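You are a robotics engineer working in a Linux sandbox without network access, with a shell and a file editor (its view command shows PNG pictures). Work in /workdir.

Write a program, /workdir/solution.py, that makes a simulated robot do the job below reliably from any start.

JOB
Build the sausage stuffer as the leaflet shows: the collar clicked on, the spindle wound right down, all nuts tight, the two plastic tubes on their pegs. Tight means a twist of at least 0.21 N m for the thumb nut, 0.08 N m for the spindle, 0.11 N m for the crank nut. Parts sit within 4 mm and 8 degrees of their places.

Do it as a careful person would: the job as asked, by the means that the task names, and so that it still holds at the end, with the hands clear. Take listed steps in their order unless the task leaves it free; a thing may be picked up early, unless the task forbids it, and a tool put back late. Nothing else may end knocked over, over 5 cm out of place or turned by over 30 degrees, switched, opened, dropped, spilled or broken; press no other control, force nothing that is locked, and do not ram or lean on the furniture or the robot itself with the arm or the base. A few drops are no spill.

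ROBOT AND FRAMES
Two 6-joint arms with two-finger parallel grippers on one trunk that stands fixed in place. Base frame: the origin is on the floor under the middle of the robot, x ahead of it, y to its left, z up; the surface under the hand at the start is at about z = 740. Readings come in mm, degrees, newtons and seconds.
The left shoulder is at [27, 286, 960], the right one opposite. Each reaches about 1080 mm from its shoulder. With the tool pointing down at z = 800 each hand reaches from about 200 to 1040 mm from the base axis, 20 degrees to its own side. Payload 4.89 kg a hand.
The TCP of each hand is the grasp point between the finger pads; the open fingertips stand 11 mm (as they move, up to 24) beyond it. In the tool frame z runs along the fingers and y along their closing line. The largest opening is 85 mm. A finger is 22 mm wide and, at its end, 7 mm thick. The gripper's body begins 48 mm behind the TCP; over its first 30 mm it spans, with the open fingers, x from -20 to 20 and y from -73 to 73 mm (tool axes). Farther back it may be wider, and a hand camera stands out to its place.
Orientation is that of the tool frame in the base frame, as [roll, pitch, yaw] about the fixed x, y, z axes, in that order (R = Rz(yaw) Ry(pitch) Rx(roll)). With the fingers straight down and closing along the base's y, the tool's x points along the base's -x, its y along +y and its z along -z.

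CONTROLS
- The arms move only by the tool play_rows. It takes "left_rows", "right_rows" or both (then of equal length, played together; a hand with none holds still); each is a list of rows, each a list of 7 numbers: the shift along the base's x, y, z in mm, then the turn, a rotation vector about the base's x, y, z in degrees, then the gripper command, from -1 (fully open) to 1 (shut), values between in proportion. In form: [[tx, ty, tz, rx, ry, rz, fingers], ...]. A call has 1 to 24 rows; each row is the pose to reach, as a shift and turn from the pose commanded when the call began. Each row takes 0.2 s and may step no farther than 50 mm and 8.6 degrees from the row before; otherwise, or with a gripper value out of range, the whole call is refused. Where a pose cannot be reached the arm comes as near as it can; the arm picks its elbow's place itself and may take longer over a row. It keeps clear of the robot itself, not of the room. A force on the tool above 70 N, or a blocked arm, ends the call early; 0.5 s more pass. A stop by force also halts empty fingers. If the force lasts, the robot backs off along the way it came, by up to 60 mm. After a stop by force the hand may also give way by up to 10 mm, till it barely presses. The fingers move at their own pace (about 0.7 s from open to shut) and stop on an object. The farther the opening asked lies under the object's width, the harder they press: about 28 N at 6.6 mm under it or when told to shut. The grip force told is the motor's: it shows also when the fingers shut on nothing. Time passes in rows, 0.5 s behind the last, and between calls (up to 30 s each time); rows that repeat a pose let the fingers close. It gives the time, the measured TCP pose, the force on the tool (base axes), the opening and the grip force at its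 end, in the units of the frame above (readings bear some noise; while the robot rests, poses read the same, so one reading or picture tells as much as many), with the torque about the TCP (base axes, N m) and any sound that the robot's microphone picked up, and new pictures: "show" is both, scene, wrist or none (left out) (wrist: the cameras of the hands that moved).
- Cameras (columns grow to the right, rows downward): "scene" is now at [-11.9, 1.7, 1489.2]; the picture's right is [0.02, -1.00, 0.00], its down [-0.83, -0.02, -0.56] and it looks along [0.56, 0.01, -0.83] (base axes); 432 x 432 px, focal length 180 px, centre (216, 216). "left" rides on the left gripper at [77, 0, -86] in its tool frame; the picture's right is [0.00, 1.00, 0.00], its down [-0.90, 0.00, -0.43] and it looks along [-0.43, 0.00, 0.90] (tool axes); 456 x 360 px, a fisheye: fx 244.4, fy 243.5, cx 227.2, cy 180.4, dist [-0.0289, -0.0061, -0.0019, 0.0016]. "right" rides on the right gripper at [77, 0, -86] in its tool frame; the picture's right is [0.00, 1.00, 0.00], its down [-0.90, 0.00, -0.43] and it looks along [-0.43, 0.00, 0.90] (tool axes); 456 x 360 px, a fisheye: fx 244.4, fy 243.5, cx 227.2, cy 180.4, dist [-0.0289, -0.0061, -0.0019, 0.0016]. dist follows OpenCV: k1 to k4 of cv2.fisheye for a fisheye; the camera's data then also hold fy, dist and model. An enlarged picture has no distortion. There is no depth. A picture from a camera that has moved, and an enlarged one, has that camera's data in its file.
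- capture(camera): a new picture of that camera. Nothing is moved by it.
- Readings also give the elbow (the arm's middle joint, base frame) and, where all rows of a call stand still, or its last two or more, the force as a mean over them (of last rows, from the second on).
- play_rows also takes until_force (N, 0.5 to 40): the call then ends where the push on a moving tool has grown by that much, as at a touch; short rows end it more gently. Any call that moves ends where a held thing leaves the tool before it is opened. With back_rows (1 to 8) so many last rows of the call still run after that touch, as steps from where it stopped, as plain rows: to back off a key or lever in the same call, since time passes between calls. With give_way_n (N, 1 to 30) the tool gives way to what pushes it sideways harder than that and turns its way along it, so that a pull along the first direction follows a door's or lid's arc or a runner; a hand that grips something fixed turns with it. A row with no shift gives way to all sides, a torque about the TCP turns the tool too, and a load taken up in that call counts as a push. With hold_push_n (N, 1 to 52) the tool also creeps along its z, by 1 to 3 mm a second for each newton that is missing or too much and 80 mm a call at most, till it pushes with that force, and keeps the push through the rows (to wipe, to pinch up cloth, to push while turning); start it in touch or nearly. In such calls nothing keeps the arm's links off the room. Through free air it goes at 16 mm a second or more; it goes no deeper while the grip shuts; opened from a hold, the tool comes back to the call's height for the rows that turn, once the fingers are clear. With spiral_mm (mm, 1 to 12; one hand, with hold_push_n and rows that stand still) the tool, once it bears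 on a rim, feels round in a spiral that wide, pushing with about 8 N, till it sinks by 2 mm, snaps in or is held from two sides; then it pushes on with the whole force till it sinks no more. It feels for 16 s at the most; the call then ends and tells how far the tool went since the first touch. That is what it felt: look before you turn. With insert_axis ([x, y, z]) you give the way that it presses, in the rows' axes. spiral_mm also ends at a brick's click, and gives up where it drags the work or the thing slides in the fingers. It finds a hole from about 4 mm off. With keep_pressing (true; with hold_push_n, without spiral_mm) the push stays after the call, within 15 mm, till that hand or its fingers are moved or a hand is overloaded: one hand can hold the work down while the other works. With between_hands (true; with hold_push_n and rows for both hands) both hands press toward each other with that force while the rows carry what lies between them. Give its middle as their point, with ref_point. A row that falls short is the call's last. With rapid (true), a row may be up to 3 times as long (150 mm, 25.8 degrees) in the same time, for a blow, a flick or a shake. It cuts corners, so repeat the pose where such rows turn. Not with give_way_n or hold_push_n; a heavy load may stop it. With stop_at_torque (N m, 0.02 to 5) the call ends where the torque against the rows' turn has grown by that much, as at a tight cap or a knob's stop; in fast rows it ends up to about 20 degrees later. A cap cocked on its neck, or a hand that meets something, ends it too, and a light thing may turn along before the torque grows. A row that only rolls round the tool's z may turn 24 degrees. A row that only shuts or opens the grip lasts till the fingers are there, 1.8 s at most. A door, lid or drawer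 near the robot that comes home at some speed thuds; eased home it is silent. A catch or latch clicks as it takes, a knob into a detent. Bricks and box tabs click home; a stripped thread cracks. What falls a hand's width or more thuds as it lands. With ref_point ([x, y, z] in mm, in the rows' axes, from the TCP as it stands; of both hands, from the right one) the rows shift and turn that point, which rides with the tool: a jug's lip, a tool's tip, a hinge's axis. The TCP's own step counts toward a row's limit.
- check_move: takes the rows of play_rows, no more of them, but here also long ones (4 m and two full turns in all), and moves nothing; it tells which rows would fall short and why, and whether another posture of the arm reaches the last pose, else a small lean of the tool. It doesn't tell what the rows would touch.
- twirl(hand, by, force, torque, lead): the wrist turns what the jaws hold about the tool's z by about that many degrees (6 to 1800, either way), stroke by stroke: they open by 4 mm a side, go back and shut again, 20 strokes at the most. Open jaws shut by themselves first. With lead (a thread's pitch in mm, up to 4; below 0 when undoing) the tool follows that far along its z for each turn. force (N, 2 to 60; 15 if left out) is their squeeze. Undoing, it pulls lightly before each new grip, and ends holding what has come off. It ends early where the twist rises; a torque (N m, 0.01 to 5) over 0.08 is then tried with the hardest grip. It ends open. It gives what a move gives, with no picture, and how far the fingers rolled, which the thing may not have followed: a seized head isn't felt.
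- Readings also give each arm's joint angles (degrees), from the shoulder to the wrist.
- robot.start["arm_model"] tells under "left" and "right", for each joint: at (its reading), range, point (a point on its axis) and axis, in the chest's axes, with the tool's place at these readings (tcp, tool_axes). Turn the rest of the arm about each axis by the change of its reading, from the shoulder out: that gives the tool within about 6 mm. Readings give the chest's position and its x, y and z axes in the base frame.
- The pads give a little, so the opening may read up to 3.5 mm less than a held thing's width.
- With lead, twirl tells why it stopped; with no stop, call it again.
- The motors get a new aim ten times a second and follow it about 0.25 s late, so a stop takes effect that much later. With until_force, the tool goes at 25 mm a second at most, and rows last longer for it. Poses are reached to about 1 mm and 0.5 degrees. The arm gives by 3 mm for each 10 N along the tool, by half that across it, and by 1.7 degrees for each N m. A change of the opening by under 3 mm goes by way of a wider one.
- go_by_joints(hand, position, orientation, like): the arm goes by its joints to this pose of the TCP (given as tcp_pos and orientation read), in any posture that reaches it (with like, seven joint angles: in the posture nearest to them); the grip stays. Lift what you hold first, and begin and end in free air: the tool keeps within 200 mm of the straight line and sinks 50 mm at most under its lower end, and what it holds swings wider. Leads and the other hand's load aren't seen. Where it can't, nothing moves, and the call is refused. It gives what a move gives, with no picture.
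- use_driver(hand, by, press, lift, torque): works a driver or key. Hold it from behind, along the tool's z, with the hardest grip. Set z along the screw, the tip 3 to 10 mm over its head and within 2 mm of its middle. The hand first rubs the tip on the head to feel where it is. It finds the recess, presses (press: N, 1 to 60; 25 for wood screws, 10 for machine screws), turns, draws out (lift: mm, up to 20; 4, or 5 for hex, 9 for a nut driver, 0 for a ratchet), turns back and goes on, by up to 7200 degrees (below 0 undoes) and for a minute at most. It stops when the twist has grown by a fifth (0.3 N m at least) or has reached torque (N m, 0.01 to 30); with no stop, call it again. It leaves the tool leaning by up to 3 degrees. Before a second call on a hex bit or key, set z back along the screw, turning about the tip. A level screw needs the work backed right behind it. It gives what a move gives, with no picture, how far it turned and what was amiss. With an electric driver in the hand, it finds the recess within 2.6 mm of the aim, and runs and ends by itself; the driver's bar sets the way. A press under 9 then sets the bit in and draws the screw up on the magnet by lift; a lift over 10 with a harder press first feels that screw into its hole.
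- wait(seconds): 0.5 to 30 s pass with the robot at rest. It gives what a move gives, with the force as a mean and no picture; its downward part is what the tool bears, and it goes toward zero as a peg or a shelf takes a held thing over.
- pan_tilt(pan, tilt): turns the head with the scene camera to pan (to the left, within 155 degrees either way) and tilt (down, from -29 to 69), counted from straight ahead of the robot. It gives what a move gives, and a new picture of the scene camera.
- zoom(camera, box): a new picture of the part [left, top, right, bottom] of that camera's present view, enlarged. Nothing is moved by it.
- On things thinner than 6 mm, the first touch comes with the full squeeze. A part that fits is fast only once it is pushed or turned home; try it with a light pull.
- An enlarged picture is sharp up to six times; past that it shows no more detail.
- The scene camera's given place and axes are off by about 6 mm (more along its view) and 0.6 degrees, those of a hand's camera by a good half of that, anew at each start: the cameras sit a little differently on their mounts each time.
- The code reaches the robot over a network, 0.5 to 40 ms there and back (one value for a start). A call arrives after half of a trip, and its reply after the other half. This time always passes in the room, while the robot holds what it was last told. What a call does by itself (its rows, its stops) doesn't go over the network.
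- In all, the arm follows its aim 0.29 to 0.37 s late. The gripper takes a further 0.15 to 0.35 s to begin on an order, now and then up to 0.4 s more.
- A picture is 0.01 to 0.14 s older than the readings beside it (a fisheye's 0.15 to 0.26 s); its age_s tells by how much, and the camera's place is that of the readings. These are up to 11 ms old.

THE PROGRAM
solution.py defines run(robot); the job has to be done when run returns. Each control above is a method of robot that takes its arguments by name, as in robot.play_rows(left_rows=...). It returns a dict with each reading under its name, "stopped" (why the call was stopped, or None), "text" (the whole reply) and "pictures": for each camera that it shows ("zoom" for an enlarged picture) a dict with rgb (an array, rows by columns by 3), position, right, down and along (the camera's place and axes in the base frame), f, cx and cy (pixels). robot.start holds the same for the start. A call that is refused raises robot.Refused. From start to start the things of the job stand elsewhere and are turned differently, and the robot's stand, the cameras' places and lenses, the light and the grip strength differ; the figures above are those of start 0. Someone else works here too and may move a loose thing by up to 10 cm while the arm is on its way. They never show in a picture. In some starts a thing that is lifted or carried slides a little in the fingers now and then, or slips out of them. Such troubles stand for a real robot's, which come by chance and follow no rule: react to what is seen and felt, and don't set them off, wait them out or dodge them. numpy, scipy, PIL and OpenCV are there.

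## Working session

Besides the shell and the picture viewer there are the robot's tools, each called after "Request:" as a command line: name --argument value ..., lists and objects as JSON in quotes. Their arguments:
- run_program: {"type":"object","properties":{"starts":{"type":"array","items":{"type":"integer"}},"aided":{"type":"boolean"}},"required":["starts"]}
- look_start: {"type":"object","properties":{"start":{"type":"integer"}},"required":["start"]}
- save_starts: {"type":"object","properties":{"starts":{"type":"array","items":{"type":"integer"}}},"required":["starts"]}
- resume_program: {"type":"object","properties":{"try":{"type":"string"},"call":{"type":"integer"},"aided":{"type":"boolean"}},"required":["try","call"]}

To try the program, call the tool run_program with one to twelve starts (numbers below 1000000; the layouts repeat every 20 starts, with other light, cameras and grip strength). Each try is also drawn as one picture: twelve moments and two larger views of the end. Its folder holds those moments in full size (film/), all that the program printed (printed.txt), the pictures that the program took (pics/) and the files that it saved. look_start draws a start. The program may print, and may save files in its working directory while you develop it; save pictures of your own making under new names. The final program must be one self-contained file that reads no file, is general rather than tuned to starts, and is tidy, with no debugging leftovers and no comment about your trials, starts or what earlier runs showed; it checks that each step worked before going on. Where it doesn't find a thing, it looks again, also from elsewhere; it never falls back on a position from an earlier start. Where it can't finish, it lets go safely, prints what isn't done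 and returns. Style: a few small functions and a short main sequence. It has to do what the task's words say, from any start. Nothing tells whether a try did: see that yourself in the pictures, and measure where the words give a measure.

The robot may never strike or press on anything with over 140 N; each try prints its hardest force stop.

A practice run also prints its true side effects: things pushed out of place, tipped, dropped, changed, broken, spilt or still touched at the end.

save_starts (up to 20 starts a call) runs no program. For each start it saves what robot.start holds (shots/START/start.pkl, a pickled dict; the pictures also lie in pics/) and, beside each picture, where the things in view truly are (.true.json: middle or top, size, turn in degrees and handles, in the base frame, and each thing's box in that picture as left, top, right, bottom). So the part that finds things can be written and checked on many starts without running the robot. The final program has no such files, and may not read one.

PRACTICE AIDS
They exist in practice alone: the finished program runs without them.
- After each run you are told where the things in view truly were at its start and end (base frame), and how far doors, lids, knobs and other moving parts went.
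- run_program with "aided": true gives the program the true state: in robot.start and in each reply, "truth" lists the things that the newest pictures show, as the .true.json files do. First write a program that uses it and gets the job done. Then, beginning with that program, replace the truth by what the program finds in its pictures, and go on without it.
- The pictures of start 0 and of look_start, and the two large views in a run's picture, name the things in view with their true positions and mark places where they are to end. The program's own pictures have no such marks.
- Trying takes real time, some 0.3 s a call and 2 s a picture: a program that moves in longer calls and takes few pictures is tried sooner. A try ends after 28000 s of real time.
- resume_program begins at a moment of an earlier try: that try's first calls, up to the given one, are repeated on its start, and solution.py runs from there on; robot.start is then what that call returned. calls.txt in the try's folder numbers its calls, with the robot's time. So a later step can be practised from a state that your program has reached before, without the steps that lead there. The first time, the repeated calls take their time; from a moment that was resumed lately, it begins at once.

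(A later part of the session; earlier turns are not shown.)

```bash
cd /workdir; cat src/g_bench.py
```

```text
# ---------------------------------------------------------------- what stands where

TABLE = 740.0
FLAT = np.array([3, 3, 0, 0, 0, 10])
ON_TABLE = np.array([30, 30, 0.01, 0.01, 0.01, 30])
CLUTTER = Model(block("white", 700, 1300, 0, 0, 135, 140, spacing=12))
BODY = Model(BARREL.solids[0])
SEEN, CLEAR = 0.3, 0.47


def overturned(rest):
    return rest[2, 2] < -0.6


def best_place(model, attitudes, middle, reach, levels, clues, grain, slack):
    candidates = scan(model, attitudes, middle[:2] - reach, middle[:2] + reach, levels, clues, grain)
    return max((climb(model, pose, clues, slack) for pose in candidates), key=lambda found: found[0])


def whiteness(views):
    return np.percentile(np.vstack([view.rgb[::4, ::4].reshape(-1, 3) for view in views]), 80, axis=0)


class Bench:
    """The hands and all that is known of the table."""

    def __init__(self, robot):
        self.robot, self.table = robot, TABLE
        self.hands = {1: Hand(robot, "left"), -1: Hand(robot, "right")}
        self.base, self.leaflet = Thing("base", BASE), Thing("leaflet", LEAFLET)
        self.boards = {1: Thing("left board", LEFT_BOARD), -1: Thing("right board", RIGHT_BOARD)}
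        self.unsure = [(CLUTTER, shift(600, 0, TABLE))]     # shapes to keep clear of, where things may be
        self.parts = leaflet_parts(self.base)

    def shapes(self, *without):
        things = [self.base, self.leaflet, *self.boards.values(), *self.parts]
        return [(thing.model, thing.pose) for thing in things if thing.pose is not None and thing not in without]

    def terrain(self, *without):
        return Terrain(self.shapes(*without) + self.unsure, self.table)

    def fence(self, pose, ahead, right):
        """Keeps the arms off the walls that stand so far ahead and to the right of a thing."""
        for hand in self.hands.values():
            hand.arm.walls = pose[:2, 3] * (1, -1) + (ahead, right)

    def park(self, hand):
        goal = shift(400, 520 * hand.side, self.table + 350) @ DOWN
        if norm(step_to(hand.pose, goal)) > 10:
            hand.travel(goal, self.terrain())

    def use(self, side):
        self.park(self.hands[-side])
        return self.hands[side]

    def side_of(self, point, usual):
        """The side of the hand that works at a point: near the base, the usual one."""
        return 1 if point[1] - self.base.pose[1, 3] + 110 * usual > 0 else -1

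    def holder(self):
        return next((hand for hand in self.hands.values() if hand.load), None)

    def look(self, hand, point, radius, distance, bearing, tilt):
        """A view of the point from about this distance, bearing and tilt; None if the arm cannot get there."""
        terrain, natural = self.terrain(), heading(point - hand.arm.shoulder)
        offset = (bearing - natural + 180) % 360 - 180
        for share, farther, lean in itertools.product((1, 0.75, 0.5, 0.25, 0), (0, 50, -50, 100), (0, 10, -10, 20)):
            pose = hand.vantage(point, distance + farther, natural + share * offset, tilt + lean)
            if terrain.room(hand.skin(pose), 20) > 12 and hand.arm.inverse(pose) is not None:
                if route := hand.route(pose, terrain):
                    hand.follow(route)
                    return hand.view(point, radius)
        return None

    def looks(self, hand, point, radius, stands):
        return [view for stand in stands if (view := self.look(hand, point, radius, *stand))]

    def look_around(self, hand, point, radius, tilt, asides=(-45, 45)):
        """Views of what lies within the radius of the point, from as many of several sides as are within reach."""
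        natural = heading(point - hand.arm.shoulder)
        return self.looks(hand, point, radius, [(185 + radius, natural + aside, tilt) for aside in
                                                sorted(asides, reverse=bool(hand.joints[6] < 0))])

    def clues(self, hand, views, *without):
        grounds = [(thing.model, thing.pose) for thing in (self.base, *self.boards.values()) if thing.pose is not None]
        shapes = self.shapes(self.base, *self.boards.values(), *without) + [(Model(*BASE.solids[1:]), self.base.pose)]
        return [Clues(view, hand.white, grounds, shapes) for view in views]

    def overlook(self):
        """Finds the base and the leaflet with the head camera."""
        def zoom(point, half):
            middle = View(self.robot.capture(camera="scene")["pictures"]["scene"]).project(point)
            return View(self.robot.zoom(camera="scene", box=[*(middle - half), *(middle + half)])["pictures"]["zoom"])

        middle = np.array([600, -50, self.table])
        wide = zoom(middle, 125)
        clues = [Clues(wide, whiteness([wide]))]
        _, pose = best_place(BASE, spun(UPRIGHT, range(0, 360, 10)), middle, (280, 400), [self.table], clues, 8, FLAT)
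        close = [Clues(zoom(apply(pose, BASE.middle), 50), whiteness([wide]))]
        _, self.base.pose = max((climb(BASE, pose @ turn("z", a), close, FLAT) for a in (0, 90, 180, 270)),
                                key=lambda found: found[0])
        self.fence(self.base.pose, 540, 685)
        clues[0].explain(self.shapes())
        _, self.leaflet.pose = best_place(LEAFLET, spun(UPRIGHT, range(-12, 13, 3)), self.base.pose[:3, 3] + (300, 0, 0),
                                          (150, 250), [self.table], clues, 6, FLAT)

    def calibrate(self, hand):
        """Measures the hand camera's error, the base and the leaflet in views from all round."""
        middle, rough = self.base.pose[:3, 3] + 40 * UP, self.base.pose
        stands = np.array([(400, 50, 25), (300, 0, 40), (380, -30, 10), (330, -70, 38), (400, -130, 20)])
        views = self.looks(hand, middle, 135, stands * (1, hand.side, 1))
        hand.white = whiteness(views)
        clues = [Clues(view, hand.white) for view in views[::2]]
        _, pose = best_place(BASE, [shift(*-rough[:3, 3]) @ rough @ turn("z", a) for a in (0, 180)], middle, 30,
                             [self.table], clues, 3, FLAT)
        self.base.pose, hand.error = calibrate(BASE, pose, views)
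        self.table = self.base.pose[2, 3]
        self.leaflet.pose, _ = fit(LEAFLET, shift(*(self.base.pose - rough)[:3, 3]) @ self.leaflet.pose, views,
                                   self.shapes(self.leaflet), ON_TABLE, (15, 8, 5, 3))

    def survey(self, hand):
        """Finds the board on this hand's side and the parts on and round it."""
        board, middle = self.boards[hand.side], self.base.pose[:3, 3] + (-10, 285 * hand.side, 10)
        views = self.looks(hand, middle, 310, [(520, bearing * hand.side, 28) for bearing in (-45, 30, 105)])
        _, pose = best_place(board.model, spun(UPRIGHT, range(-12, 13, 3)), middle, 120, [self.table],
                             [Clues(view, hand.white, (), self.shapes()) for view in views], 5, FLAT)
        board.pose, _ = fit(board.model, pose, views, self.shapes(), ON_TABLE, (5, 3, 1.5, 0.8))
        clues = self.clues(hand, views)
        for part in sorted(self.parts, key=lambda part: SEARCH_ORDER.index(part.model)):
            if part.side == hand.side:
                if not self.at_home(part, views):
                    rests = [rest for rest in part.rests if not overturned(rest)]
                    self.find(part, rests, views, clues, board.pose[:3, 3] + (40, 0, 0), (280, 330))
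                for clue in clues:
                    clue.explain([(part.model, part.pose)])

    def at_home(self, part, views):
        """Whether the part has a holder on its board and is seen in it."""
        if part.home is None:
            return False
        part.pose, support = fit(part.model, self.boards[part.side].pose @ part.home, views, self.shapes(part),
                                 FREE / 100, (2, 1.2, 0.8))
        return support > 0.25

    def find(self, part, rests, views, clues, middle, reach):
        """Looks for a part anywhere within reach of the middle, in one of the rests."""
        model, score = BODY if part.model is BARREL else part.model, -np.inf
        for rest in rests:
            if score < 1.9:
                same = abs(rest[2, 2]) > 0.999 and (model is BODY or part.turns is ROUND)
                span = 180 if abs(rest[2, 2]) > 0.999 and 180 in part.turns else 360
                attitudes = spun(rest, [0] if same else np.arange(0, span, min(15, 550 / model.radius)))
                found = best_place(model, attitudes, middle, reach, self.table + np.array([0, 8, 16]), clues,
                                   3 if same else 5, np.array([3, 3, 3, 10, 10, 10]))
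                score, pose = found if found[0] > score else (score, pose)
        part.pose, _ = fit(model, pose, views, self.shapes(part), reaches=(2, 1.2, 0.8))
        if model is BODY:
            part.pose = best_guise(part, part.pose, views, self.shapes(part))

    def search(self, part, last_seen):
        """Finds one likely place for a lost part after another: near where it was, then all over the table."""
        regions = [(last_seen, 130), (self.boards[part.side].pose, 300), (self.base.pose, 200),
                   (self.boards[-part.side].pose, 300)]
        tried = []
        for pose, reach in regions:
            part.pose, middle = None, np.r_[pose[:2, 3], self.table + 10]
            hand = self.use(self.side_of(middle, part.side))
            if views := self.look_around(hand, middle, reach + 20, 28, (-70, 0, 70)):
                clues = self.clues(hand, views)
                for clue in clues:
                    clue.explain(tried)
                self.find(part, part.rests, views, clues, middle, reach)
                tried.append((part.model, part.pose))
                yield [part.pose]

    def measure(self, hand, part, views, guesses, needed):
        """Fits the part to close views, starting from some guesses at its pose. Tells whether it is there."""
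        others, clues = self.shapes(part), self.clues(hand, views, part)
        fits = [fit(part.model, pose, views, others) for pose in guesses]
        if max(support for _, support in fits) < 0.5:
            fits.append(fit(part.model, climb(part.model, guesses[0], clues)[1], views, others))
        pose, support = max(fits, key=lambda found: found[1])
        if part.detail:
            pose, support = fit(part.model, best_guise(part, pose, views, others), views, others, reaches=(1.5, 0.8, 0.4))
        among_others = norm((pose - self.base.pose)[:2, 3]) < 110
        if (support > needed and coloured(part.model, pose, views, others, hand.white)
                and (among_others or rate(part.model, pose[None], clues)[0] > 0.2)):
            part.pose = pose
            return True
        return False

    def follow_base(self, hand):
        """Finds the base anew, with all that has been built on it."""
        before, built = self.base.pose, [part for part in self.parts if part.placed]
        views = self.look_around(hand, before[:3, 3], 260, 28, (-70, 0, 70))
        clues = [Clues(view, hand.white) for view in views]
        _, pose = best_place(BASE, spun(shift(*-before[:3, 3]) @ before, range(-60, 61, 6)), before[:3, 3], 130,
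                             [self.table], clues, 5, FLAT)
        shapes = [(part.model, pose @ inv(before) @ part.pose) for part in built]
        self.base.pose, _ = fit(BASE, pose, views, shapes, ON_TABLE)
        for part in built:
            part.pose = self.base.pose @ inv(before) @ part.pose
```

```bash
cd /workdir; for r in runs/026_start{213,216,217,218}; do echo "== $r"; grep -E "^ *[0-9]+ +[0-9.]+ (done|FAILED|TROUBLE|NOT|SEARCH|FORCED)" $r/log.txt | cut -c5-110 | tail -n +$([ $r = runs/026_start213 ] && echo 16 || echo 1); done | cut -c1-100; ls runs/026_start208; cat src/h_choosing.py
```

```text
== runs/026_start213
 1256.4 done thumb nut [-0.  -0.4 -0.3] tilt 1.8 202s cpu 6
 1424.3 done spindle [-0.4 -0.6 -0.3] tilt 0.1 168s cpu 8
 1475.4 done crank [-0.7 -0.4  2.4] tilt 9.7 51s cpu 6
 1501.4 TROUBLE hover it has swung in the fingers
 1778.4 done crank nut [0.3 0.2 0.4] tilt 1.7 303s cpu 23
 1830.4 done white tube [ 1.   0.6 -0.4] tilt 0.1 52s cpu 10
 1870.7 TROUBLE hover it has slipped out of the fingers
 1884.8 SEARCH black tube [ 585.4 -399.5  748.8] 130 -> [ 514.9 -511.1  781. ] tilt 0
 1929.3 done black tube [ 0.6 -0.5  0.3] tilt 0.0 99s cpu 19
== runs/026_start216
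  188.4 done barrel [-0.4  0.2  0.5] tilt 0.1 88s cpu 7
  239.8 done steel tube [ 1.  -0.6  1.2] tilt 3.4 51s cpu 4
  288.1 done fork [-0.1 -0.2  0.7] tilt 0.2 48s cpu 4
  344.1 done piston [0.3 0.6 0.5] tilt 0.2 56s cpu 6
  393.4 FORCED waggle
  431.3 done seal [ 0.3 -0.7  1. ] tilt 1.2 87s cpu 8
  507.6 done seal plate [-0.2  2.1  2. ] tilt 1.8 76s cpu 6
  566.6 done collar [-0.8  0.1  0.6] tilt 2.3 59s cpu 5
  625.6 done spacer [ 0.4  0.7 -0.3] tilt 0.1 59s cpu 4
  677.6 done spacer [0.4 0.5 0.3] tilt 0.1 52s cpu 4
  725.5 done bridge [0.2 0.6 0.2] tilt 0.7 48s cpu 5
  769.3 done washer [ 0.2 -0.3  0.5] tilt 1.0 44s cpu 4
  813.7 done washer [ 0.8 -0.3 -0.2] tilt 0.7 44s cpu 4
 1026.9 done thumb nut [-0.5 -0.   0.4] tilt 1.9 213s cpu 4
 1243.3 done thumb nut [-0.2 -0.3  0.1] tilt 2.1 216s cpu 4
 1416.7 done spindle [-0.3 -0.2  0.3] tilt 0.1 173s cpu 7
 1469.0 done crank [-0.5  0.6  2.8] tilt 9.3 52s cpu 6
 1713.0 done crank nut [-0.4 -0.   1. ] tilt 1.0 244s cpu 6
 1759.1 done white tube [ 0.2 -0.3  0.3] tilt 0.1 46s cpu 4
 1826.7 done black tube [ 0.5 -0.3  0.5] tilt 0.0 68s cpu 4
== runs/026_start217
  207.0 done barrel [-0.9 -0.5  1.3] tilt 0.2 112s cpu 12
  265.0 done steel tube [ 2.  -0.5  0.8] tilt 3.0 58s cpu 3
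  313.3 done fork [0.1 0.8 0.7] tilt 0.0 48s cpu 4
  367.6 done piston [-0.4  1.2  0.5] tilt 0.1 54s cpu 5
  457.1 FORCED waggle
  494.2 done seal [1.4 0.4 0.9] tilt 1.8 127s cpu 19
  548.8 done seal plate [-0.4  0.6  0.7] tilt 0.6 55s cpu 13
  597.2 done collar [-0.4  0.6  0.9] tilt 3.4 48s cpu 5
  661.8 done spacer [0.1 0.  0. ] tilt 0.1 65s cpu 4
  730.3 done spacer [-0.2 -1.1  0.2] tilt 0.1 68s cpu 4
  781.6 done bridge [-0.3 -0.1  0.4] tilt 0.6 51s cpu 5
  824.1 done washer [ 0.5 -0.4  0.7] tilt 2.3 42s cpu 4
  866.2 done washer [ 0.7 -0.3  0.2] tilt 1.0 42s cpu 4
 1072.6 done thumb nut [-0.  -0.7  0.6] tilt 2.5 206s cpu 5
 1284.1 done thumb nut [-0.2 -0.7  0.5] tilt 2.4 212s cpu 5
 1457.1 done spindle [-1.  -0.6  0.4] tilt 0.6 173s cpu 8
 1508.8 done crank [-0.5  0.4  2.1] tilt 9.1 52s cpu 6
 1729.2 done crank nut [ 0.6 -0.8  0.5] tilt 2.4 220s cpu 6
 1782.2 done white tube [0.6 0.4 0.5] tilt 0.1 53s cpu 11
 1830.8 done black tube [0.4 0.2 0.5] tilt 0.1 49s cpu 4
== runs/026_start218
  182.2 done barrel [ 0.2 -0.2  1.1] tilt 0.3 86s cpu 7
  235.9 done steel tube [ 1.7 -0.1  1.4] tilt 3.0 54s cpu 3
  282.9 done fork [-0.4 -0.1  1.2] tilt 0.4 47s cpu 4
  336.6 done piston [1.6 0.2 1.2] tilt 0.3 54s cpu 5
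  391.4 done seal [1.3 0.7 0.6] tilt 0.8 55s cpu 6
  457.3 done seal plate [-0.2 -0.7  0.9] tilt 0.4 66s cpu 14
  508.4 done collar [-0.2  0.2  0.7] tilt 2.3 51s cpu 5
  586.1 done spacer [ 0.2 -1.  -0.3] tilt 0.1 78s cpu 4
  635.9 done spacer [ 0.  -0.5 -0.8] tilt 0.1 50s cpu 4
  686.3 done bridge [-0.3  0.3 -0.3] tilt 0.4 50s cpu 5
  704.2 TROUBLE take the fingers missed it
  779.5 TROUBLE take the fingers missed it
  823.1 TROUBLE take the fingers missed it
  835.2 done washer [1.2 0.1 1.6] tilt 3.5 149s cpu 11
 1048.0 TROUBLE take the fingers missed it
 1092.8 TROUBLE take the fingers missed it
 1165.9 FAILED washer [0. 0. 0.] tilt 0.0 331s cpu 28
calls.txt
film
film.png
fits.pkl
log.txt
pics
printed.txt
snaps.pkl
solution.py


# ---------------------------------------------------------------- choosing grips and places

MARGINS = (1, 2, 3, 5, 8, 12)
SPINS = spun(UPRIGHT)


@dataclasses.dataclass(eq=False)
class Place:
    """A pose for a part, the way out of it, and the heights at which the part enters it and is let go."""
    pose: np.ndarray
    out: np.ndarray
    entry: float
    drop: float
    cost: float = 0.0
    final: bool = True
    drawback: callable = float      # works out a further cost

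    def above(self, height):
        return shift(*height * self.out) @ self.pose

    def height(self, pose):
        return (pose - self.pose)[:3, 3] @ self.out

    def misfit(self, pose):
        """How far a pose lies beside the way in (mm) and is tilted (degrees)."""
        return norm(np.cross((pose - self.pose)[:3, 3], self.out)), angle(pose[:3, 2], self.pose[:3, 2])


def seats(bench, part):
    """The part's place on the thing that guides it, in all the turns that leave it the same."""
    host, front = part.host, heading(bench.base.pose[:, 0])
    period = {BASE: 360, BARREL: 360, SPINDLE: 90}.get(host.model, 1)
    front += (heading(host.pose[:, 0]) - front + period / 2) % period - period / 2
    axis = apply(host.pose, (0, 0, host.model.middle[2]))
    seat = shift(*axis[:2], bench.table) @ turn("z", front) @ part.seat
    return [Place(seat @ turn("z", a), seat[:3, 2], part.entry, part.drop) for a in part.turns]


def free_spots(bench, part):
    """A few spots on the boards with room for the part, and how awkward each is."""
    points = np.vstack([apply(pose, model.skin) for model, pose in bench.shapes(part)])
    standing = KDTree(points[points[:, 2] > bench.table + 10, :2])
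    radius, found = min(part.model.radius, 45), []
    grid = list(itertools.product(np.arange(radius - 150, 150 - radius, 8), np.arange(radius - 130, 130 - radius, 8), [8]))
    spots = np.vstack([apply(board.pose, grid) for board in bench.boards.values()])
    room = standing.query(spots[:, :2])[0] - 0.5 * radius
    costs = 3 * np.log(60 / room.clip(1, 60)) + (np.abs(spots[:, 0] - 560) - 100).clip(0) / 15
    costs += 3 * (part.side * (spots[:, 1] - bench.base.pose[1, 3]) < 0) + np.abs(spots[:, 1]) / 500
    for k in np.argsort(costs):
        if room[k] > 3 and len(found) < 4 and all(norm(spots[k] - spot) > 70 for spot, _ in found):
            found.append((spots[k], costs[k]))
    return found


def drawback(bench, terrain, part, pose):
    """Whether there is room for the part to lie so, and how hard it then is to pick it up from its top end."""
    if terrain.room(apply(pose, part.model.skin[::3]), 5) < -1:
        return np.inf
    if pose[2, 2] > 0.2:
        return 0
    hand, middle = bench.hands[bench.side_of(pose[:3, 3], part.side)], apply(pose, part.model.middle) + 10 * UP
    tools = [shift(*middle) @ turn("z", heading(pose[:, 2])) @ turn("y", 40) @ turn("z", flip) @ DOWN @ shift(z=-24)
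             for flip in BOTH]
    return min(12, *(crowding(terrain, tool, 40, 25) + strain(hand, terrain, tool, 60 * UP) for tool in tools))


def sidings(bench, part):
    """Places where the part can be put down for a while, to be out of the way or to be gripped anew."""
    places, spots, terrain = [], free_spots(bench, part), bench.terrain(part)
    flips = spun(UPRIGHT, BOTH if part.turns is BOTH else [0])
    for rest in (rest for rest in [*part.rests, *part.topples] if not overturned(rest)):
        lying, cost = resting(part.model, rest), 10 + angle(rest[2, :3], part.rests[0][2, :3]) / 10
        for (spot, awkward), spin, flip in itertools.product(spots, SPINS, flips):
            pose = shift(*spot) @ spin @ lying @ flip
            places.append(Place(pose, UP, 5, 5, cost + awkward, False,
                                functools.cache(functools.partial(drawback, bench, terrain, part, pose))))
    return places


def with_slack(part, places):
    """The places, and those that allow it also with the part let go higher up, in case it has slid in the fingers."""
    slacks = {True: (0, 3, 6) if part.drop and not part.pitch else (0,), False: (0, 5, 15)}
    return [dataclasses.replace(place, entry=max(place.entry, place.drop + slack), drop=place.drop + slack,
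                                cost=place.cost + slack * (1 if place.final else 3))
            for place in places for slack in slacks[place.final]]


@functools.cache
def swept(wide, narrow):
    """Points on the gripper at a wide opening and on its fingertips at a narrow one, and the room that each needs."""
    tips = gripper(narrow).skin
    skin = np.vstack([tips[tips[:, 2] > fingertip(narrow) - 1], gripper(wide).skin[::2], HOUSING.skin])
    return skin, np.outer(np.clip(-skin[:, 2] / 10, 0, 8), UP)


def leaning(tool):
    tilt = math.degrees(math.acos(max(min(-tool[2, 2], 1), -1)))
    return (tilt / 40) ** 2 + 10 * tool[2, 1] ** 2 if tilt < 95 else np.inf


def grounding(terrain, tool, width):
    """A quick, rough test of whether the gripper would meet anything."""
    skin, needed = swept(round(width), round(width))
    return 0 if terrain.room(apply(tool, skin[::13]) - needed[::13], 2) > -1 else np.inf


def crowding(terrain, tool, wide, narrow):
    """How close the gripper comes to anything beside it, at this pose and on the straight way to it: 0 at best."""
    skin, needed = swept(round(wide), round(narrow))
    points = apply(tool, skin) - needed
    if tool[2, 2] > -0.99:
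        points = np.vstack([points, *(points[::3] - back * tool[:3, 2] for back in (8, 20, 40))])
    cramped = bisect.bisect(MARGINS, False, key=lambda margin: terrain.room(points, margin) < 0.4)
    return 3 * np.log(MARGINS[-1] / MARGINS[cramped - 1]) if cramped else np.inf


def strain(hand, terrain, tool, way):
    """How little the arm likes a pose, and to back away from it by the way: 0 at best."""
    postures = [hand.arm.inverse(end) for end in (tool, shift(*way) @ tool)]
    if any(joints is None for joints in postures) or terrain.room(hand.arm.skin(postures[0]), 12) < 5:
        return np.inf
    return (postures[0][6] / 90) ** 2


def destinations(hand, terrain, grip, in_hand, places):
    """The places, best first, for a part that is held so."""
    to_tool = inv(in_hand)
    return best_first([(place.above(place.drop) @ to_tool, place) for place in places if grip.firm or not place.final],
                      lambda tool, place: place.cost + leaning(tool),
                      lambda tool, place: grounding(terrain, tool, grip.parting),
                      lambda tool, place: place.drawback(),
                      lambda tool, place: crowding(terrain, tool, grip.parting, grip.width),
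                      lambda tool, place: strain(hand, terrain, tool, (place.entry - place.drop + 20) * place.out))


def approaches(hand, terrain, part, places):
    """The ways, best first, in which the hand can grip the part and bring it to one of the places."""
    least = [min((place.cost for place in places if firm or not place.final), default=np.inf) for firm in (0, 1)]

    @functools.cache
    def onward(grip):
        return next(destinations(hand, terrain, grip, inv(grip.pose), places), (None, np.inf))[1] - least[grip.firm]

    twins = [part.pose @ turn("z", a) for a in part.turns]
    return best_first([(twin @ grip.pose, grip) for twin in twins for grip in part.grips],
                      lambda tool, grip: grip.cost + leaning(tool) + least[grip.firm],
                      lambda tool, grip: grounding(terrain, tool, grip.opening),
                      lambda tool, grip: onward(grip),
                      lambda tool, grip: crowding(terrain, tool, grip.opening, grip.width),
                      lambda tool, grip: strain(hand, terrain, tool, 60 * UP))


def squared(part):
    """The pose of a round part, turned about its axis so that its x points as far up as it can."""
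    if part.turns is not ROUND:
        return part.pose
    return part.pose @ turn("z", heading(part.pose[2, :2] + 0.02 * part.pose[0, :2]))


def loose_near(bench, part, poses, reach):
    """The other loose parts within reach of this one at some poses, the nearest first."""
    tree = KDTree(np.vstack([apply(pose, part.model.skin[::10]) for pose in poses]))
    gaps = {other: tree.query(apply(other.pose, other.model.skin[::10]))[0].min()
            for other in bench.parts if other is not part and not other.placed and other.pose is not None}
    return sorted((other for other in gaps if gaps[other] < reach), key=gaps.get)


def in_the_way(bench, part):
    seat = seats(bench, part)[0]
    return loose_near(bench, part, [seat.pose, seat.above(seat.entry + 18)], 12)


def neighbours(bench, part):
    return loose_near(bench, part, [part.pose], 70)
```

```bash
cd /workdir; cat src/e_robot.py; cat dev/log.py; cat ov.sh
```

```text
# ---------------------------------------------------------------- room to move

def fingertip(opening):
    """How far the fingertips stand beyond the TCP."""
    return np.sqrt(57 ** 2 - (opening / 2 - 5) ** 2) - 32.5


ACROSS = turn("xyz", 90, 0, 90)
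WRIST = (block("black", 40, 84, 0, 0, -100, -48, spacing=4), rod("black", (38, -150), (38, -100), spacing=5),
         block("black", 24, 28, -43, 0, -122, -83, spacing=4))
HOUSING = Model(block("black", 60, 28, 65, 0, -112, -80, spacing=4))


@functools.cache
def gripper(opening):
    inner, tip = opening / 2, fingertip(opening)
    pad = [(inner, tip), (inner + 7, tip), (inner + 7, tip - 38), (inner, tip - 38)]
    back = [(inner + 6, tip - 6), (inner + 13.5, tip - 9), (inner + 13.5, tip - 38), (inner + 6, tip - 38)]
    links = [(inner, tip - 38), (inner + 18, tip - 36), (inner + 30, tip - 45), (max(inner + 30, 62), -64),
             (68, -92), (12, -92), (12, -48)]
    return Model(*WRIST, *(Solid("black", np.multiply(outline, (side, 1)), span=(-half, half), at=ACROSS, spacing=fine)
                           for outline, half, fine in ((pad, 11, 2), (back, 7.5, 3), (links, 19.5, 4))
                           for side in SIDES))


class Terrain:
    """The height of the things on the table, in cells of 1 mm."""
    CORNER, SIZE = np.array([100, -900]), (1100, 1700)

    def __init__(self, shapes, table):
        self.heights, self.grown = np.zeros(self.SIZE, np.uint16), {}
        self.table = table
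        for model, pose in shapes:
            points = apply(pose, model.skin)
            np.maximum.at(self.heights, self.cells(points), (10 * (points[:, 2] - table)).clip(0).astype(np.uint16))

    def cells(self, points):
        return tuple(np.rint(points[:, :2] - self.CORNER).astype(int).clip(0, np.subtract(self.SIZE, 1)).T)

    def room(self, points, margin):
        """How far the points could sink, with everything grown sideways by the margin."""
        if margin not in self.grown:
            kernel = cv2.getStructuringElement(cv2.MORPH_ELLIPSE if 2 < margin < 10 else cv2.MORPH_RECT,
                                               (2 * margin + 1,) * 2)
            self.grown[margin] = cv2.dilate(self.heights, kernel)
        return (points[:, 2] - self.table - self.grown[margin][self.cells(points)] / 10).min()


class Arm:
    """The joints of one arm."""
    SPARE = (10, 10, -1, 3, 10, 10, 6)
    BALL = 60 * unit(np.array([way for way in itertools.product((-1, 0, 1), repeat=3) if any(way)], float))

    def __init__(self, start, name):
        chain, chest = start["arm_model"][name], pose_of(start["chest position"], np.transpose(start["chest axes"]))
        self.rest, self.limits = np.array(chain["at"]), np.array(chain["range"])
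        self.points, self.axes = apply(chest, chain["point"]), np.array(chain["axis"]) @ chest[:3, :3].T
        self.tool = chest @ pose_of(chain["tcp"], np.transpose(chain["tool_axes"]))
        self.shoulder, self.walls = self.points[0], np.full(2, np.inf)

    def forward(self, joints):
        """The tool's pose, and a point and the axis of each joint."""
        carried, points, axes = np.eye(4), [], []
        for point, axis, change in zip(self.points, self.axes, joints - self.rest):
            points.append(apply(carried, point))
            axes.append(carried[:3, :3] @ axis)
            turned = cv2.Rodrigues(axis * np.radians(change))[0]
            carried = carried @ pose_of(point - turned @ point, turned)
        return carried @ self.tool, np.array(points), np.array(axes)

    def inverse(self, pose):
        """The joint angles for a pose, or None if it is not comfortably within reach."""
        joints = self.rest.copy()
        for _ in range(25):
            tool, points, axes = self.forward(joints)
            error = step_to(tool, pose)
            if norm(error) < 0.2:
                joints[6] = (joints[6] + 180) % 360 - 180
                spare = np.minimum(joints - self.limits[:, 0], self.limits[:, 1] - joints)
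                return joints if (spare >= self.SPARE).all() and 25 < joints[5] < 155 and self.leeway(joints) > 12 else None
            jacobian = np.hstack([np.radians(np.cross(axes, tool[:3, 3] - points)), axes]).T
            step = np.linalg.lstsq(jacobian, error, rcond=None)[0]
            joints += step * min(1, 25 / np.abs(step[:6]).max())
        return None

    def skin(self, joints):
        """Points round the forearm and the wrist."""
        tool, points, _ = self.forward(joints)
        points = np.vstack([points[3:6], apply(tool, (0, 0, -230))])
        middles = np.vstack([np.linspace(a, b, int(norm(b - a) / 40) + 2) for a, b in zip(points, points[1:])])
        return (middles[:, None] + self.BALL).reshape(-1, 3)

    def leeway(self, joints):
        """How far the arm is from the walls ahead and on the right."""
        return (self.walls - self.skin(joints)[:, :2] * (1, -1)).min()


# ---------------------------------------------------------------- a hand

TOUCH = 4.0


class Trouble(Exception):
    """Something did not go as planned."""


def between(start, end, pace=45.0, swing=8.0):
    """Poses that lead straight from one pose to another, in steps of at most `pace` mm and `swing` degrees."""
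    step = step_to(start, end)
    count = int(max(norm(step[:3]) / pace, norm(step[3:]) / swing)) + 1
    return [nudged(start, step * k / count) for k in range(1, count + 1)]


class Hand:
    """One arm with its gripper and its camera."""
    SIGHT = turn("y", -10)

    def __init__(self, robot, name):
        self.robot, self.name, self.side = robot, name, 1 if name == "left" else -1
        self.arm, self.lens = Arm(robot.start, name), robot.start["pictures"][name]
        self.read(robot.start)
        self.mount, self.error = inv(self.pose) @ camera_pose(self.lens), np.zeros(7)
        self.asked, self.white = self.opening, None
        self.load = self.grip = self.held = None
        self.snapped = False

    def read(self, reply):
        position, orientation, self.opening, self.force, self.joints = (
            np.array(reply[f"{self.name}_{key}"])[()]
            for key in ("tcp_pos", "orientation", "opening", "wrist_force", "joint angles"))
        self.pose = shift(*position) @ turn("xyz", *orientation)
        self.stopped, self.force = reply["stopped"], reply.get(f"{self.name}_mean force", self.force)
        if "heard" in reply["text"] and "snap" in reply["text"]:
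            self.snapped = True

    def rows(self, origin, poses):
        command = float(np.clip(1 - self.asked / 42.5, -1, 1))
        steps = np.array([step_to(origin, pose) for pose in poses])
        for before, step in zip(steps, steps[1:]):
            step[3:] = min(step[3:], step[3:] - 360 * unit(step[3:]), key=lambda turned: norm(turned - before[3:]))
        return {f"{self.name}_rows": [[*step.tolist(), command] for step in steps]}

    def reaches(self, poses):
        """Whether the robot itself agrees that the arm can go through the poses."""
        some = poses[::-(len(poses) // 24 + 1)][::-1]
        try:
            return "fall short" not in self.robot.check_move(**self.rows(self.pose, some))["text"]
        except self.robot.Refused:
            return False

    def play(self, poses, **options):
        """Goes through the poses, and tells whether it got to the last."""
        origin = self.pose
        for first in range(0, len(poses), 24):
            batch = poses[first:first + 24]
            self.read(self.robot.play_rows(**self.rows(origin, batch), **options))
            if self.load and abs(self.opening - self.held) > min(5, 0.6 * self.held):
                self.load.last_seen, self.load = self.pose @ self.load.in_hand, None
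                raise Trouble("it has slipped out of the fingers")
            if self.stopped:
                return False
            if "hold_push_n" not in options and norm(step_to(self.pose, batch[-1])) > 8:
                raise Trouble(f"the {self.name} hand fell short of its aim")
            origin = batch[-1]
        return True

    def move(self, goal, pace=45.0, **options):
        return self.play(between(self.pose, goal, pace), **options)

    def slide(self, way, pace, **options):
        return self.move(shift(*way) @ self.pose, pace, **options)

    def press(self, way, force, rows=6, **options):
        self.play([self.pose] * rows, hold_push_n=force, insert_axis=unit(way).tolist(), **options)

    def roll(self, joint, **options):
        """Turns the tool about its own axis until the last joint reads so."""
        change = joint - self.joints[6]
        steps = np.linspace(0, change, int(abs(change) / 20) + 2)[1:]
        return self.play([self.pose @ turn("z", a) for a in steps], **options)

    def twirl(self, **options):
        """Turns what the fingers hold, stroke by stroke. Returns how far, and whether it has become tight."""
        reply = self.robot.twirl(hand=self.name, **options)
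        self.read(reply)
        self.asked = self.opening
        return float(reply["fingers rolled"]), "rose to the torque" in (self.stopped or "")

    def settle(self, goal, point=np.zeros(3), axis=None):
        """Corrects the pose until a point of the tool lies on the line through its goal along the axis."""
        axis = goal[:3, 2] if axis is None else axis
        for attempt in range(6):
            miss = apply(goal, point) - apply(self.pose, point)
            askew = norm(step_to(self.pose, goal)[3:]) > 0.45 + 0.1 * attempt
            if not askew and norm(np.cross(miss, axis)) < 0.4 + 0.05 * attempt and abs(miss @ axis) < 2:
                return
            if not self.move(goal if askew else shift(*miss) @ self.pose, 5, until_force=TOUCH):
                return

    def follow(self, poses):
        if not self.play(poses):
            raise Trouble(f"the {self.name} hand was stopped: {self.stopped}")

    def fingers(self, opening):
        self.asked = opening
        self.play([self.pose] * 2)

    def skin(self, pose):
        """Points on the gripper and on what it holds."""
        skins = [gripper(round(self.opening)).skin, HOUSING.skin]
        if self.load:
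            skins.append(apply(self.load.in_hand, self.load.model.skin))
        return apply(pose, np.vstack(skins)[::5])

    def route(self, goal, terrain, *then):
        """Poses that lead up, across and down to the goal, clear of the terrain; None if there are none.

        The arm must also be able to go on through the poses `then`.
        """
        for height in min(self.pose[2, 3], goal[2, 3]) + np.arange(0, 400, 20):
            ends = [shift(z=max(height - pose[2, 3], 0)) @ pose for pose in (self.pose, goal)]
            if min(terrain.room(self.skin(pose), 20) for pose in ends) < 12:
                continue
            first, last = (self.arm.inverse(pose) for pose in ends)
            if last is None:
                return None
            first = self.joints if first is None else first
            postures = np.linspace(first, last, int(np.abs(last - first).max() / 1.5) + 2)
            across = [self.arm.forward(joints)[0] for joints in postures]
            if all(terrain.room(np.vstack([self.skin(pose), self.arm.skin(joints)]), 20) > 11
                   and self.arm.leeway(joints) >= min(0, self.arm.leeway(first))
                   for pose, joints in zip(across[::2], postures[::2])):
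                route = [*between(self.pose, ends[0]), *thinned(across), *between(ends[1], goal)]
                return [*route, goal, goal] if self.reaches([*route, *then]) else None
        return None

    def travel(self, goal, terrain):
        route = self.route(goal, terrain)
        if route is None:
            raise Trouble(f"the {self.name} hand finds no way")
        self.follow(route)

    def vantage(self, point, distance, bearing, tilt):
        """The pose from which the camera sees the point past the fingers, looking along the bearing."""
        axes = turn("z", bearing) @ turn("y", -tilt) @ DOWN @ inv(self.SIGHT)
        return shift(*point) @ axes @ shift(*(-self.mount[:3, 3] - distance * self.SIGHT[:3, 2]))

    def view(self, point, radius):
        """An enlarged picture of what lies within the radius of the point."""
        lens, local = self.lens, apply(inv(self.pose @ self.mount), point)
        off_axis = np.radians(angle(local, UP))
        bent = off_axis * np.polyval([*lens["dist"][::-1], 1], off_axis ** 2)
        size = np.array(lens["rgb"].shape[1::-1])
        half = np.clip(lens["f"] * np.arctan(radius / norm(local)), size[0] / 12, size[1] / 2)
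        middle = np.clip([lens["cx"], lens["cy"]] + lens["f"] * bent * unit(local[:2]), half, size - half)
        picture = self.robot.zoom(camera=self.name, box=[*(middle - half), *(middle + half)])["pictures"]["zoom"]
        screens = [(gripper(round(self.opening)), self.pose)]
        if self.load:
            screens.append((self.load.model, self.pose @ self.load.in_hand))
        return View({**picture, "position": apply(self.pose, self.mount[:3, 3])}, self.error, screens)


def thinned(poses):
    """As few of the poses as keep each step within what a row may take."""
    kept = poses[:1]
    for pose, following in zip(poses[1:], poses[2:]):
        if len(between(kept[-1], following)) > 1:
            kept.append(pose)
    return kept + poses[-1:]
import pickle,time,sys,re,os
np.set_printoptions(precision=1,suppress=True,linewidth=200)
LOG=[]; FITS=[]; STATE={'t':0,'n':0,'bench':None,'f':None}
def log(*a):
    if STATE['f'] is None: STATE['f']=open('log.txt','w')
    print(f"{STATE['n']:4d} {STATE['t']:6.1f}",*a,file=STATE['f'],flush=True)
KNOWN=re.compile(r'^(t|(left|right)_(tcp_pos|orientation|wrist_force|torque|opening|grip_force|joint angles|elbow)|chest \w+|head pan, tilt|stopped|truth):.*$',re.M)
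class Spy:
    def __init__(s,r): s.r=r; s.start=r.start; s.Refused=r.Refused
    def __getattr__(s,name):
        def call(**kw):
            rep=getattr(s.r,name)(**kw); STATE['n']+=1; STATE['t']=rep.get('t',STATE['t'])
            if name=='twirl' and 'fingers rolled' not in rep:
                log('KEYS',list(rep)); rep['fingers rolled']=float(re.search(r'fingers rolled: (\S+)',rep['text'])[1])
            if name=='check_move':
                if 'short' in rep['text']: log('    check',rep['text'][:110])
            elif name not in('zoom','capture'):
                h=kw.get('hand') or ('left' if 'left_rows' in kw else 'right'); rows=kw.get(h+'_rows')
                opt={k:(np.round(v,2).tolist() if not isinstance(v,str) else v) for k,v in kw.items() if not k.endswith('_rows') and k!='hand'}
                extra=' '.join(l for l in KNOWN.sub('',rep['text']).split('\n') if l.strip() and 'joints allow' not in l)
                log('   ',name if name!='play_rows' else f'{len(rows)}r {np.array(rows[-1][:6])}',h[0],opt or '','->',np.array(rep[h+'_tcp_pos']),'F',np.array(rep[h+'_wrist_force']),'w',rep[h+'_opening'],rep[h+'_grip_force'],('STOP '+str(rep['stopped'])) if rep['stopped'] else '',extra[:400])
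            return rep
        return call
def model_name(m):
    return next((k for k,v in globals().items() if v is m),'?')
def jpg(a): return cv2.imencode('.jpg',a[...,::-1],[1,93])[1].tobytes()
_fit=fit
def fit(model,pose,views,others=(),*a,**k):
    p,s=_fit(model,pose,views,others,*a,**k); caller=sys._getframe(1).f_code.co_name
    d=step_to(pose,p)
    if 'axes' in k: d=np.r_[d[:3]@k['axes'],d[3:]@k['axes']]
    log(f'fit#{len(FITS)}',caller,model_name(model),'sup %.2f'%s,'moved',d,'at',p[:3,3],'tilt %.1f'%angle(p[:3,2],UP))
    FITS.append(dict(model=model_name(model),start=pose,pose=p,support=s,caller=caller,others=[(model_name(m),q) for m,q in others],args=a,kw=k,views=[keep(v) for v in views]))
    return p,s
VIEWS={}
WIDTHS={}; _gripper=gripper
def gripper(w): m=_gripper(w); WIDTHS[id(m)]=w; return m
def keep(v):
    if not hasattr(v,'key'):
        v.key=len(VIEWS); VIEWS[v.key]=dict(picture={**v.picture,'rgb':jpg(v.rgb)},screens=[(WIDTHS[id(m)],q) for m,q in v.screens[:1]])
    VIEWS[v.key].update(pose=v.pose,f=v.f); return v.key
def dump(): pickle.dump((FITS,VIEWS),open('fits.pkl','wb'))
_View_init=View.__init__
def snapshot(b):
    return dict(table=b.table,poses=[t.pose for t in (b.base,b.leaflet,b.boards[1],b.boards[-1])],parts=[(p.pose,p.placed) for p in b.parts],hands={s:(h.error,h.white) for s,h in b.hands.items()})
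def restore(b,s):
    b.table=s['table']; b.unsure=[]
    for t,p in zip((b.base,b.leaflet,b.boards[1],b.boards[-1]),s['poses']): t.pose=p
    for t,(p,d) in zip(b.parts,s['parts']): t.pose,t.placed=p,d
    for k,(e,w) in s['hands'].items(): b.hands[k].error,b.hands[k].white=e,w
def traced(f):
    def g(*a,**k):
        names=[x.name for x in a if isinstance(x,Thing)]; c=time.process_time()
        log('>',f.__name__,*names)
        try: return f(*a,**k)
        except Trouble as e:
            if not getattr(e,'told',0): log('TROUBLE',f.__name__,e); e.told=1
            raise
    return g
for _n in TRACE if 'TRACE' in globals() else ('bed_down','locate','approach','take','hover','feed','click','screw','put','set_aside','recover','check_host','finish'):
    if _n in globals(): globals()[_n]=traced(globals()[_n])
_install=install; SNAPS={}
_approach=approach
def approach(bench,part,places):
    r=_approach(bench,part,places); T=part.pose@r[1].pose
    log('grip cost %.1f lean %.0f open %.0f back %d room %.0f'%(r[1].cost,angle(T[:3,2],-UP),r[1].opening,r[2],12/np.exp(crowding(bench.terrain(part),T,r[1].opening,r[1].width)/3)),r[0].name); return r
_hover=hover
def hover(bench,hand,places):
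    r=_hover(bench,hand,places); log('place',r.pose[:3,3],'final' if r.final else 'ASIDE %.0f'%r.cost,'lean %.0f'%angle(hand.pose[:3,2],-UP),'misfit %.1f %.1f'%r.misfit(held_pose(hand))); return r
_feed=feed
def feed(hand,place):
    r=_feed(hand,place); log('fed to %.1f'%place.height(held_pose(hand))); return r
_find=Bench.find
def find(self,part,rests,views,clues,middle,reach):
    _find(self,part,rests,views,clues,middle,reach)
    if not any(m is CLUTTER for m,_ in self.unsure): log('SEARCH',part.name,middle,reach,'->',apply(part.pose,part.model.middle),'tilt %.0f'%angle(part.pose[:3,2],UP))
Bench.find=find
_coloured=coloured
def coloured(*a):
    r=_coloured(*a)
    if not r: log('NOT COLOURED')
    return r
ATTEMPTS=OPT.get('attempts',ATTEMPTS)
class Enough(BaseException): pass
def install(bench,part):
    k=bench.parts.index(part)
    if k<OPT.get('first',0) or k in OPT.get('skip',()): return True
    if k not in SNAPS: SNAPS[k]=dict(n=STATE['n']+OPT.get('call',0),state=snapshot(bench),start={k:v for k,v in STATE['start'].items() if k!='truth'})
    if k>OPT.get('last',99): raise Enough
    t,c=STATE['t'],time.process_time(); log('=====',k,part.name)
    r=_install(bench,part)
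    if part.pose is not None:
        e=inv(seats(bench,part)[0].pose)@part.pose
        log('done' if r else 'FAILED',part.name,e[:3,3],'tilt %.1f'%angle(e[:3,2],UP),'%.0fs cpu %.0f'%(STATE['t']-t,time.process_time()-c))
    return r or OPT.get('goon',False)
_prepare=prepare
def prepare(bench):
    STATE['bench']=bench
    if 'state' in OPT: restore(bench,OPT['state'])
    else: _prepare(bench)
    log('prepared cpu %.0f rss %d'%(time.process_time(),__import__('resource').getrusage(0).ru_maxrss//1024))
_run=run
def run(robot):
    import traceback
    spy=Spy(robot); spy.start=dict(robot.start)
    if 'state' in OPT:
        spy.start.update(arm_model=OPT['arm_model'],pictures={})
        for n in ('left','right'):
            T=shift(*spy.start[n+'_tcp_pos'])@turn('xyz',*spy.start[n+'_orientation'])@OPT['mount'][n]
            spy.start['pictures'][n]={**OPT['lens'][n],'rgb':np.zeros((360,456,3),np.uint8),'position':T[:3,3],'right':T[:3,0],'down':T[:3,1],'along':T[:3,2]}
    STATE['start']={**spy.start,'pictures':{n:{k:v for k,v in p.items() if k!='rgb'} for n,p in spy.start['pictures'].items()}}
    try: _run(spy)
    except Enough: pass
    except Exception as e:
        tb=traceback.extract_tb(e.__traceback__)
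        print('CRASH',repr(e)[:300],[(f.name,f.lineno) for f in tb][-6:]); log('CRASH',traceback.format_exc())
    dump(); pickle.dump(SNAPS,open('snaps.pkl','wb'))
    print('t %.0f cpu %.0f rss %d'%(STATE['t'],time.process_time(),__import__('resource').getrusage(0).ru_maxrss//1024))
#!/bin/bash
# ov.sh RUN K [n] : compact log of step K
awk -v k="===== $2 " 'index($0,k){p=1;print;next} /=====/{p=0} p' runs/$1/log.txt | grep -vE "fit#.* (fitted|check_load)" | sed -E "s/left_mean force.*right_mean force: \[[^]]*\]//; s/stopped in row ([0-9]+) \([a-z]+ hand\): //; s/the force on the tool changed by as much as was asked.*/touch/; s/\{'until_force': 4.0\}/uf/; s/ +/ /g; s/\[ /[/g" | cut -c1-${W:-170} | grep -E "${G:-.}" | sed -n "${3:-1,60}p"
```

```bash
cd /workdir; W=190 ./ov.sh 026_start218 10 1,75
```

```text
 375 686.3 ===== 10 washer
 375 686.3 > locate washer
 377 691.1 13r [-26.5 -176.4 -200.5 -0.2 -0.2 -12.6] r -> [598.4 -296.3 887.8] F [-0.5 -0.2 -0.2] w 39.7 0.0 
 380 695.7 18r [-0.6 -12.9 1.7 -0.1 0.1 90.1] r -> [595.9 -308.7 889.9] F [-0.1 0.4 0.2] w 39.7 0.1 
 381 695.7 fit#275 measure WASHER sup 0.53 moved [0.5 -0.3 -0.8 1.5 -1.6 -0.3] at [604.4 -302.5 756.1] tilt 2.3
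 381 695.7 > take washer
 381 695.7 > approach washer
 383 699.2 9r [6.7 4.6 -73.1 -15. 12.7 -12.9] r -> [603.2 -304.1 818. ] F [-0.1 -0.8 0.2] w 35.2 0.2 
 383 699.2 grip cost 3.5 lean 2 open 35 back 35 room 12 right
 384 699.2 fit#276 take WASHER sup 0.89 moved [0. -0. -0. -0. 0. -0.] at [604.4 -302.5 756.1] tilt 2.3
 384 699.2 fit#277 take WASHER sup 0.58 moved [0.1 -0.1 -0.2 -2. 0.6 0.1] at [604.5 -302.6 756. ] tilt 1.2
 385 702.7 13r [0.8 1.6 -39.9 -2.4 0.5 0. ] r uf -> [603.8 -302.7 777. ] F [-0.3 0.2 -0.5] w 35.2 0.0 
 386 704.2 2r [0. 0. 0. 0. 0. 0.] r -> [603.6 -302.7 776.8] F [-0.4 1. -0.6] w 26.3 34.0 
 386 704.2 TROUBLE take the fingers missed it
 386 704.2 > recover
 387 705.7 2r [0. 0. 0. 0. 0. 0.] l -> [396. 519.5 1091.3] F [0.7 -0.3 -0.3] w 46.7 0.1 
 388 707.1 2r [0. 0. 0. 0. 0. 0.] r -> [603.6 -302.8 776.8] F [-0.6 0. -0.6] w 33.4 0.1 
 389 708.5 3r [-0.7 0.4 35. 0. 0. 0. ] r -> [602.2 -302.6 812.3] F [0.2 -0.4 -0.9] w 33.4 0.1 
 389 708.5 > locate washer
 391 711.4 9r [-3.8 -7.1 76.3 17.6 -12.7 13. ] r -> [598.4 -309. 890.3] F [-0.3 0.6 0.2] w 40.5 0.1 
 394 716.0 18r [-1. 12.4 -1.7 -0.3 -0.2 -89.9] r -> [598.3 -296.7 886.2] F [0.1 -0.3 -0.1] w 40.5 0.1 
 395 716.0 fit#278 measure WASHER sup 0.49 moved [1. -0.7 -0.1 2.4 0.4 -0.3] at [605.5 -303.3 755.9] tilt 2.1
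 395 716.0 fit#279 measure WASHER sup 0.49 moved [0.3 0.9 -0.1 11.1 -6.5 0.8] at [605.5 -303.3 755.9] tilt 1.8
 395 716.0 > take washer
 395 716.0 > approach washer
 397 720.3 11r [6.4 -8.6 -73.1 7.7 20.4 34. ] r -> [604.5 -305.2 813.8] F [0.5 -0.7 -0.2] w 35.5 0.0 
 397 720.3 grip cost 2.0 lean 2 open 35 back 35 room 5 right
 398 720.3 fit#280 take WASHER sup 0.75 moved [-0.4 -0. -0. 0. -0. -0. ] at [605.1 -303.3 755.8] tilt 2.1
 398 720.3 fit#281 take WASHER sup 0.55 moved [-0.3 -0.1 -0.7 1.4 -0.7 0.1] at [605.1 -303.4 755.2] tilt 3.6
 399 723.2 10r [0.1 0.5 -36.5 1.3 -0.7 -0.1] r uf -> [604.7 -305.3 777.6] F [0.1 -0.6 -0.1] w 35.5 0.0 
 400 724.7 2r [0. 0. 0. 0. 0. 0.] r -> [604.7 -305.3 777.6] F [-0.2 0.2 0.2] w 22.0 28.9 
 400 724.7 > put
 400 724.7 > hover
 401 726.2 4r [0. 0. 30. 0. 0. 0.] r -> [604.2 -305.3 808. ] F [0.2 0. 1. ] w 22.0 28.3 
 403 730.1 14r [65.5 240.8 163.2 -3. 1.4 -0.4] r -> [669.7 -64.3 970.7] F [-0.2 -0.1 0.7] w 22.0 28.2 
 403 730.1 > check_host
 404 730.1 fit#282 check_host BASE sup 0.48 moved [-0.3 0.7 -0. 0. 0. 0.1] at [670.5 -137.8 739.2] tilt 0.0
 406 733.0 7r [-0.3 1. -33. 0.3 -2.4 0. ] r uf -> [668. -62.9 937.7] F [0.4 -0.2 0.5] w 22.0 28.0 
 407 733.8 1r [1.4 -0.4 -0. 0. 0. 0. ] r uf -> [669.9 -62.9 937.7] F [0.2 -0.8 -0.1] w 22.0 28.1 
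 408 734.7 1r [-0.5 -0.4 -0. 0. 0. 0. ] r uf -> [669.9 -62.8 937.7] F [-1.1 0.7 0. ] w 22.0 27.9 
 409 735.5 1r [-0.5 -0.5 -0. 0. 0. 0. ] r uf -> [669. -63.9 937.7] F [0. 0.3 -0.2] w 22.0 27.9 
 410 736.4 1r [0.4 0.6 -0. 0. 0. 0. ] r uf -> [669.3 -62.6 937.8] F [-0.1 0.4 -0.7] w 22.0 28.7 
 411 737.3 1r [0.1 -0.7 -0.1 0. 0. 0. ] r uf -> [670.1 -64. 937.9] F [-0.1 0. 0. ] w 22.0 28.6 
 411 737.3 place [669.6 -64.5 892.2] final lean 2 misfit 1.0 0.1
 411 737.3 > feed
 412 739.4 7r [0. 0. -9.2 0. 0. 0. ] r uf -> [669.8 -63.8 932.3] F [-0.2 -0.4 -1. ] w 22.0 28.0 STOP touch
 413 757.7 2r [0. 0. 0. 0. 0. 0.] r {'hold_push_n': 9, 'insert_axis': [-0.0, -0.0, -1.0], 'spiral_mm': 4} -> [667.6 -63.4 917. ] F [7.5 -2. 8.7] w 22.0 28.4 the right tool went since the fir
 413 757.7 fed to 2.8
 414 759.9 2r [0. 0. 0. 0. 0. 0.] r -> [667.6 -63.4 917.1] F [-0.3 -0.2 0.3] w 27.4 0.1 
 415 761.2 3r [-1.4 0.2 35. 0. 0. 0. ] r -> [662.2 -62.3 947.5] F [0. 0. 0.6] w 27.4 0.1 
 415 761.2 > locate washer
 417 764.2 9r [-1.2 1.3 77.3 -2.4 -20.1 -14.5] r -> [661.9 -61.9 1024.4] F [0. 0.4 -0.6] w 39.8 0.0 
 420 768.8 19r [4.2 -11.1 0.4 0.1 0.1 90.2] r -> [665.9 -72.6 1025.2] F [0.8 -0.1 0.5] w 39.8 0.2 
 421 768.8 fit#291 measure WASHER sup 0.58 moved [0.7 -1. 0.7 1.9 -7.3 -1.3] at [670.3 -65.4 893. ] tilt 7.6
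 421 768.8 fit#292 measure WASHER sup 0.58 moved [0.8 -1. -2.8 1.2 -8.2 -0.8] at [670.3 -65.4 893. ] tilt 8.3
 421 768.8 fit#293 measure WASHER sup 0.58 moved [0.8 -1. -3.2 1. -8.5 -0.7] at [670.3 -65.4 893. ] tilt 8.6
 421 768.8 fit#294 measure WASHER sup 0.41 moved [0.7 -1. -5.9 -11. 3.5 -1.1] at [670.2 -65.5 894.3] tilt 11.6
 421 768.8 fit#295 measure WASHER sup 0.58 moved [0.7 -1. 0.7 1.9 -7.3 -1.3] at [670.3 -65.4 893. ] tilt 7.6
 421 768.8 > take washer
 421 768.8 > approach washer
 423 774.4 15r [-4.2 5.9 -72.1 -9.1 11.1 -67.9] r -> [662.4 -67.4 952.9] F [0.4 0.6 -0.7] w 27.8 0.1 
 423 774.4 grip cost 5.0 lean 8 open 28 back 35 room 5 right
 424 774.4 fit#296 take WASHER sup 0.75 moved [-0. 0. -0. -0. -0. -0.] at [670.3 -65.4 893. ] tilt 8.3
 424 774.4 fit#297 take WASHER sup 0.57 moved [-0.1 0.1 -0.1 0.9 1.9 -0.3] at [670.2 -65.3 892.9] tilt 6.7
 425 777.8 13r [5.4 1.3 -38.1 0.8 1.9 -0.1] r uf -> [666.7 -65.5 918.1] F [0. 0.4 0.7] w 27.8 0.1 STOP touch
 426 779.5 2r [0. 0. 0. 0. 0. 0.] r -> [666.7 -65.3 920.3] F [-0.8 -1.1 4.6] w 11.7 0.0 
 426 779.5 TROUBLE take the fingers missed it
 426 779.5 > recover
 427 781.0 2r [0. 0. 0. 0. 0. 0.] l -> [395.8 519.5 1091.4] F [-0.8 -0.1 -0.4] w 53.9 0.0 
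 428 782.7 2r [0. 0. 0. 0. 0. 0.] r -> [666.7 -65.3 920.5] F [-0.1 -0.1 0.4] w 18.8 0.0 
 429 784.0 3r [-3.9 -1.3 34.8 0. 0. 0. ] r -> [663. -65.8 952.9] F [0. -0.3 -1.1] w 18.8 0.1 
 429 784.0 > locate washer
 431 786.9 9r [-2. 4.8 71.9 -2.3 -15.4 -21.7] r -> [661.3 -62.3 1025.1] F [-0.6 -0.3 -0.5] w 39.7 0.1 
 434 791.6 19r [4.8 -10.7 -0.3 -0. -0. 90. ] r -> [666.3 -72.4 1024.6] F [-0.3 0.8 -0.1] w 40.1 0.0 
 435 791.6 fit#298 measure WASHER sup 0.53 moved [1. -0.2 0.1 -2.2 -7.5 -0.8] at [670.6 -64.7 892.4] tilt 7.8
```

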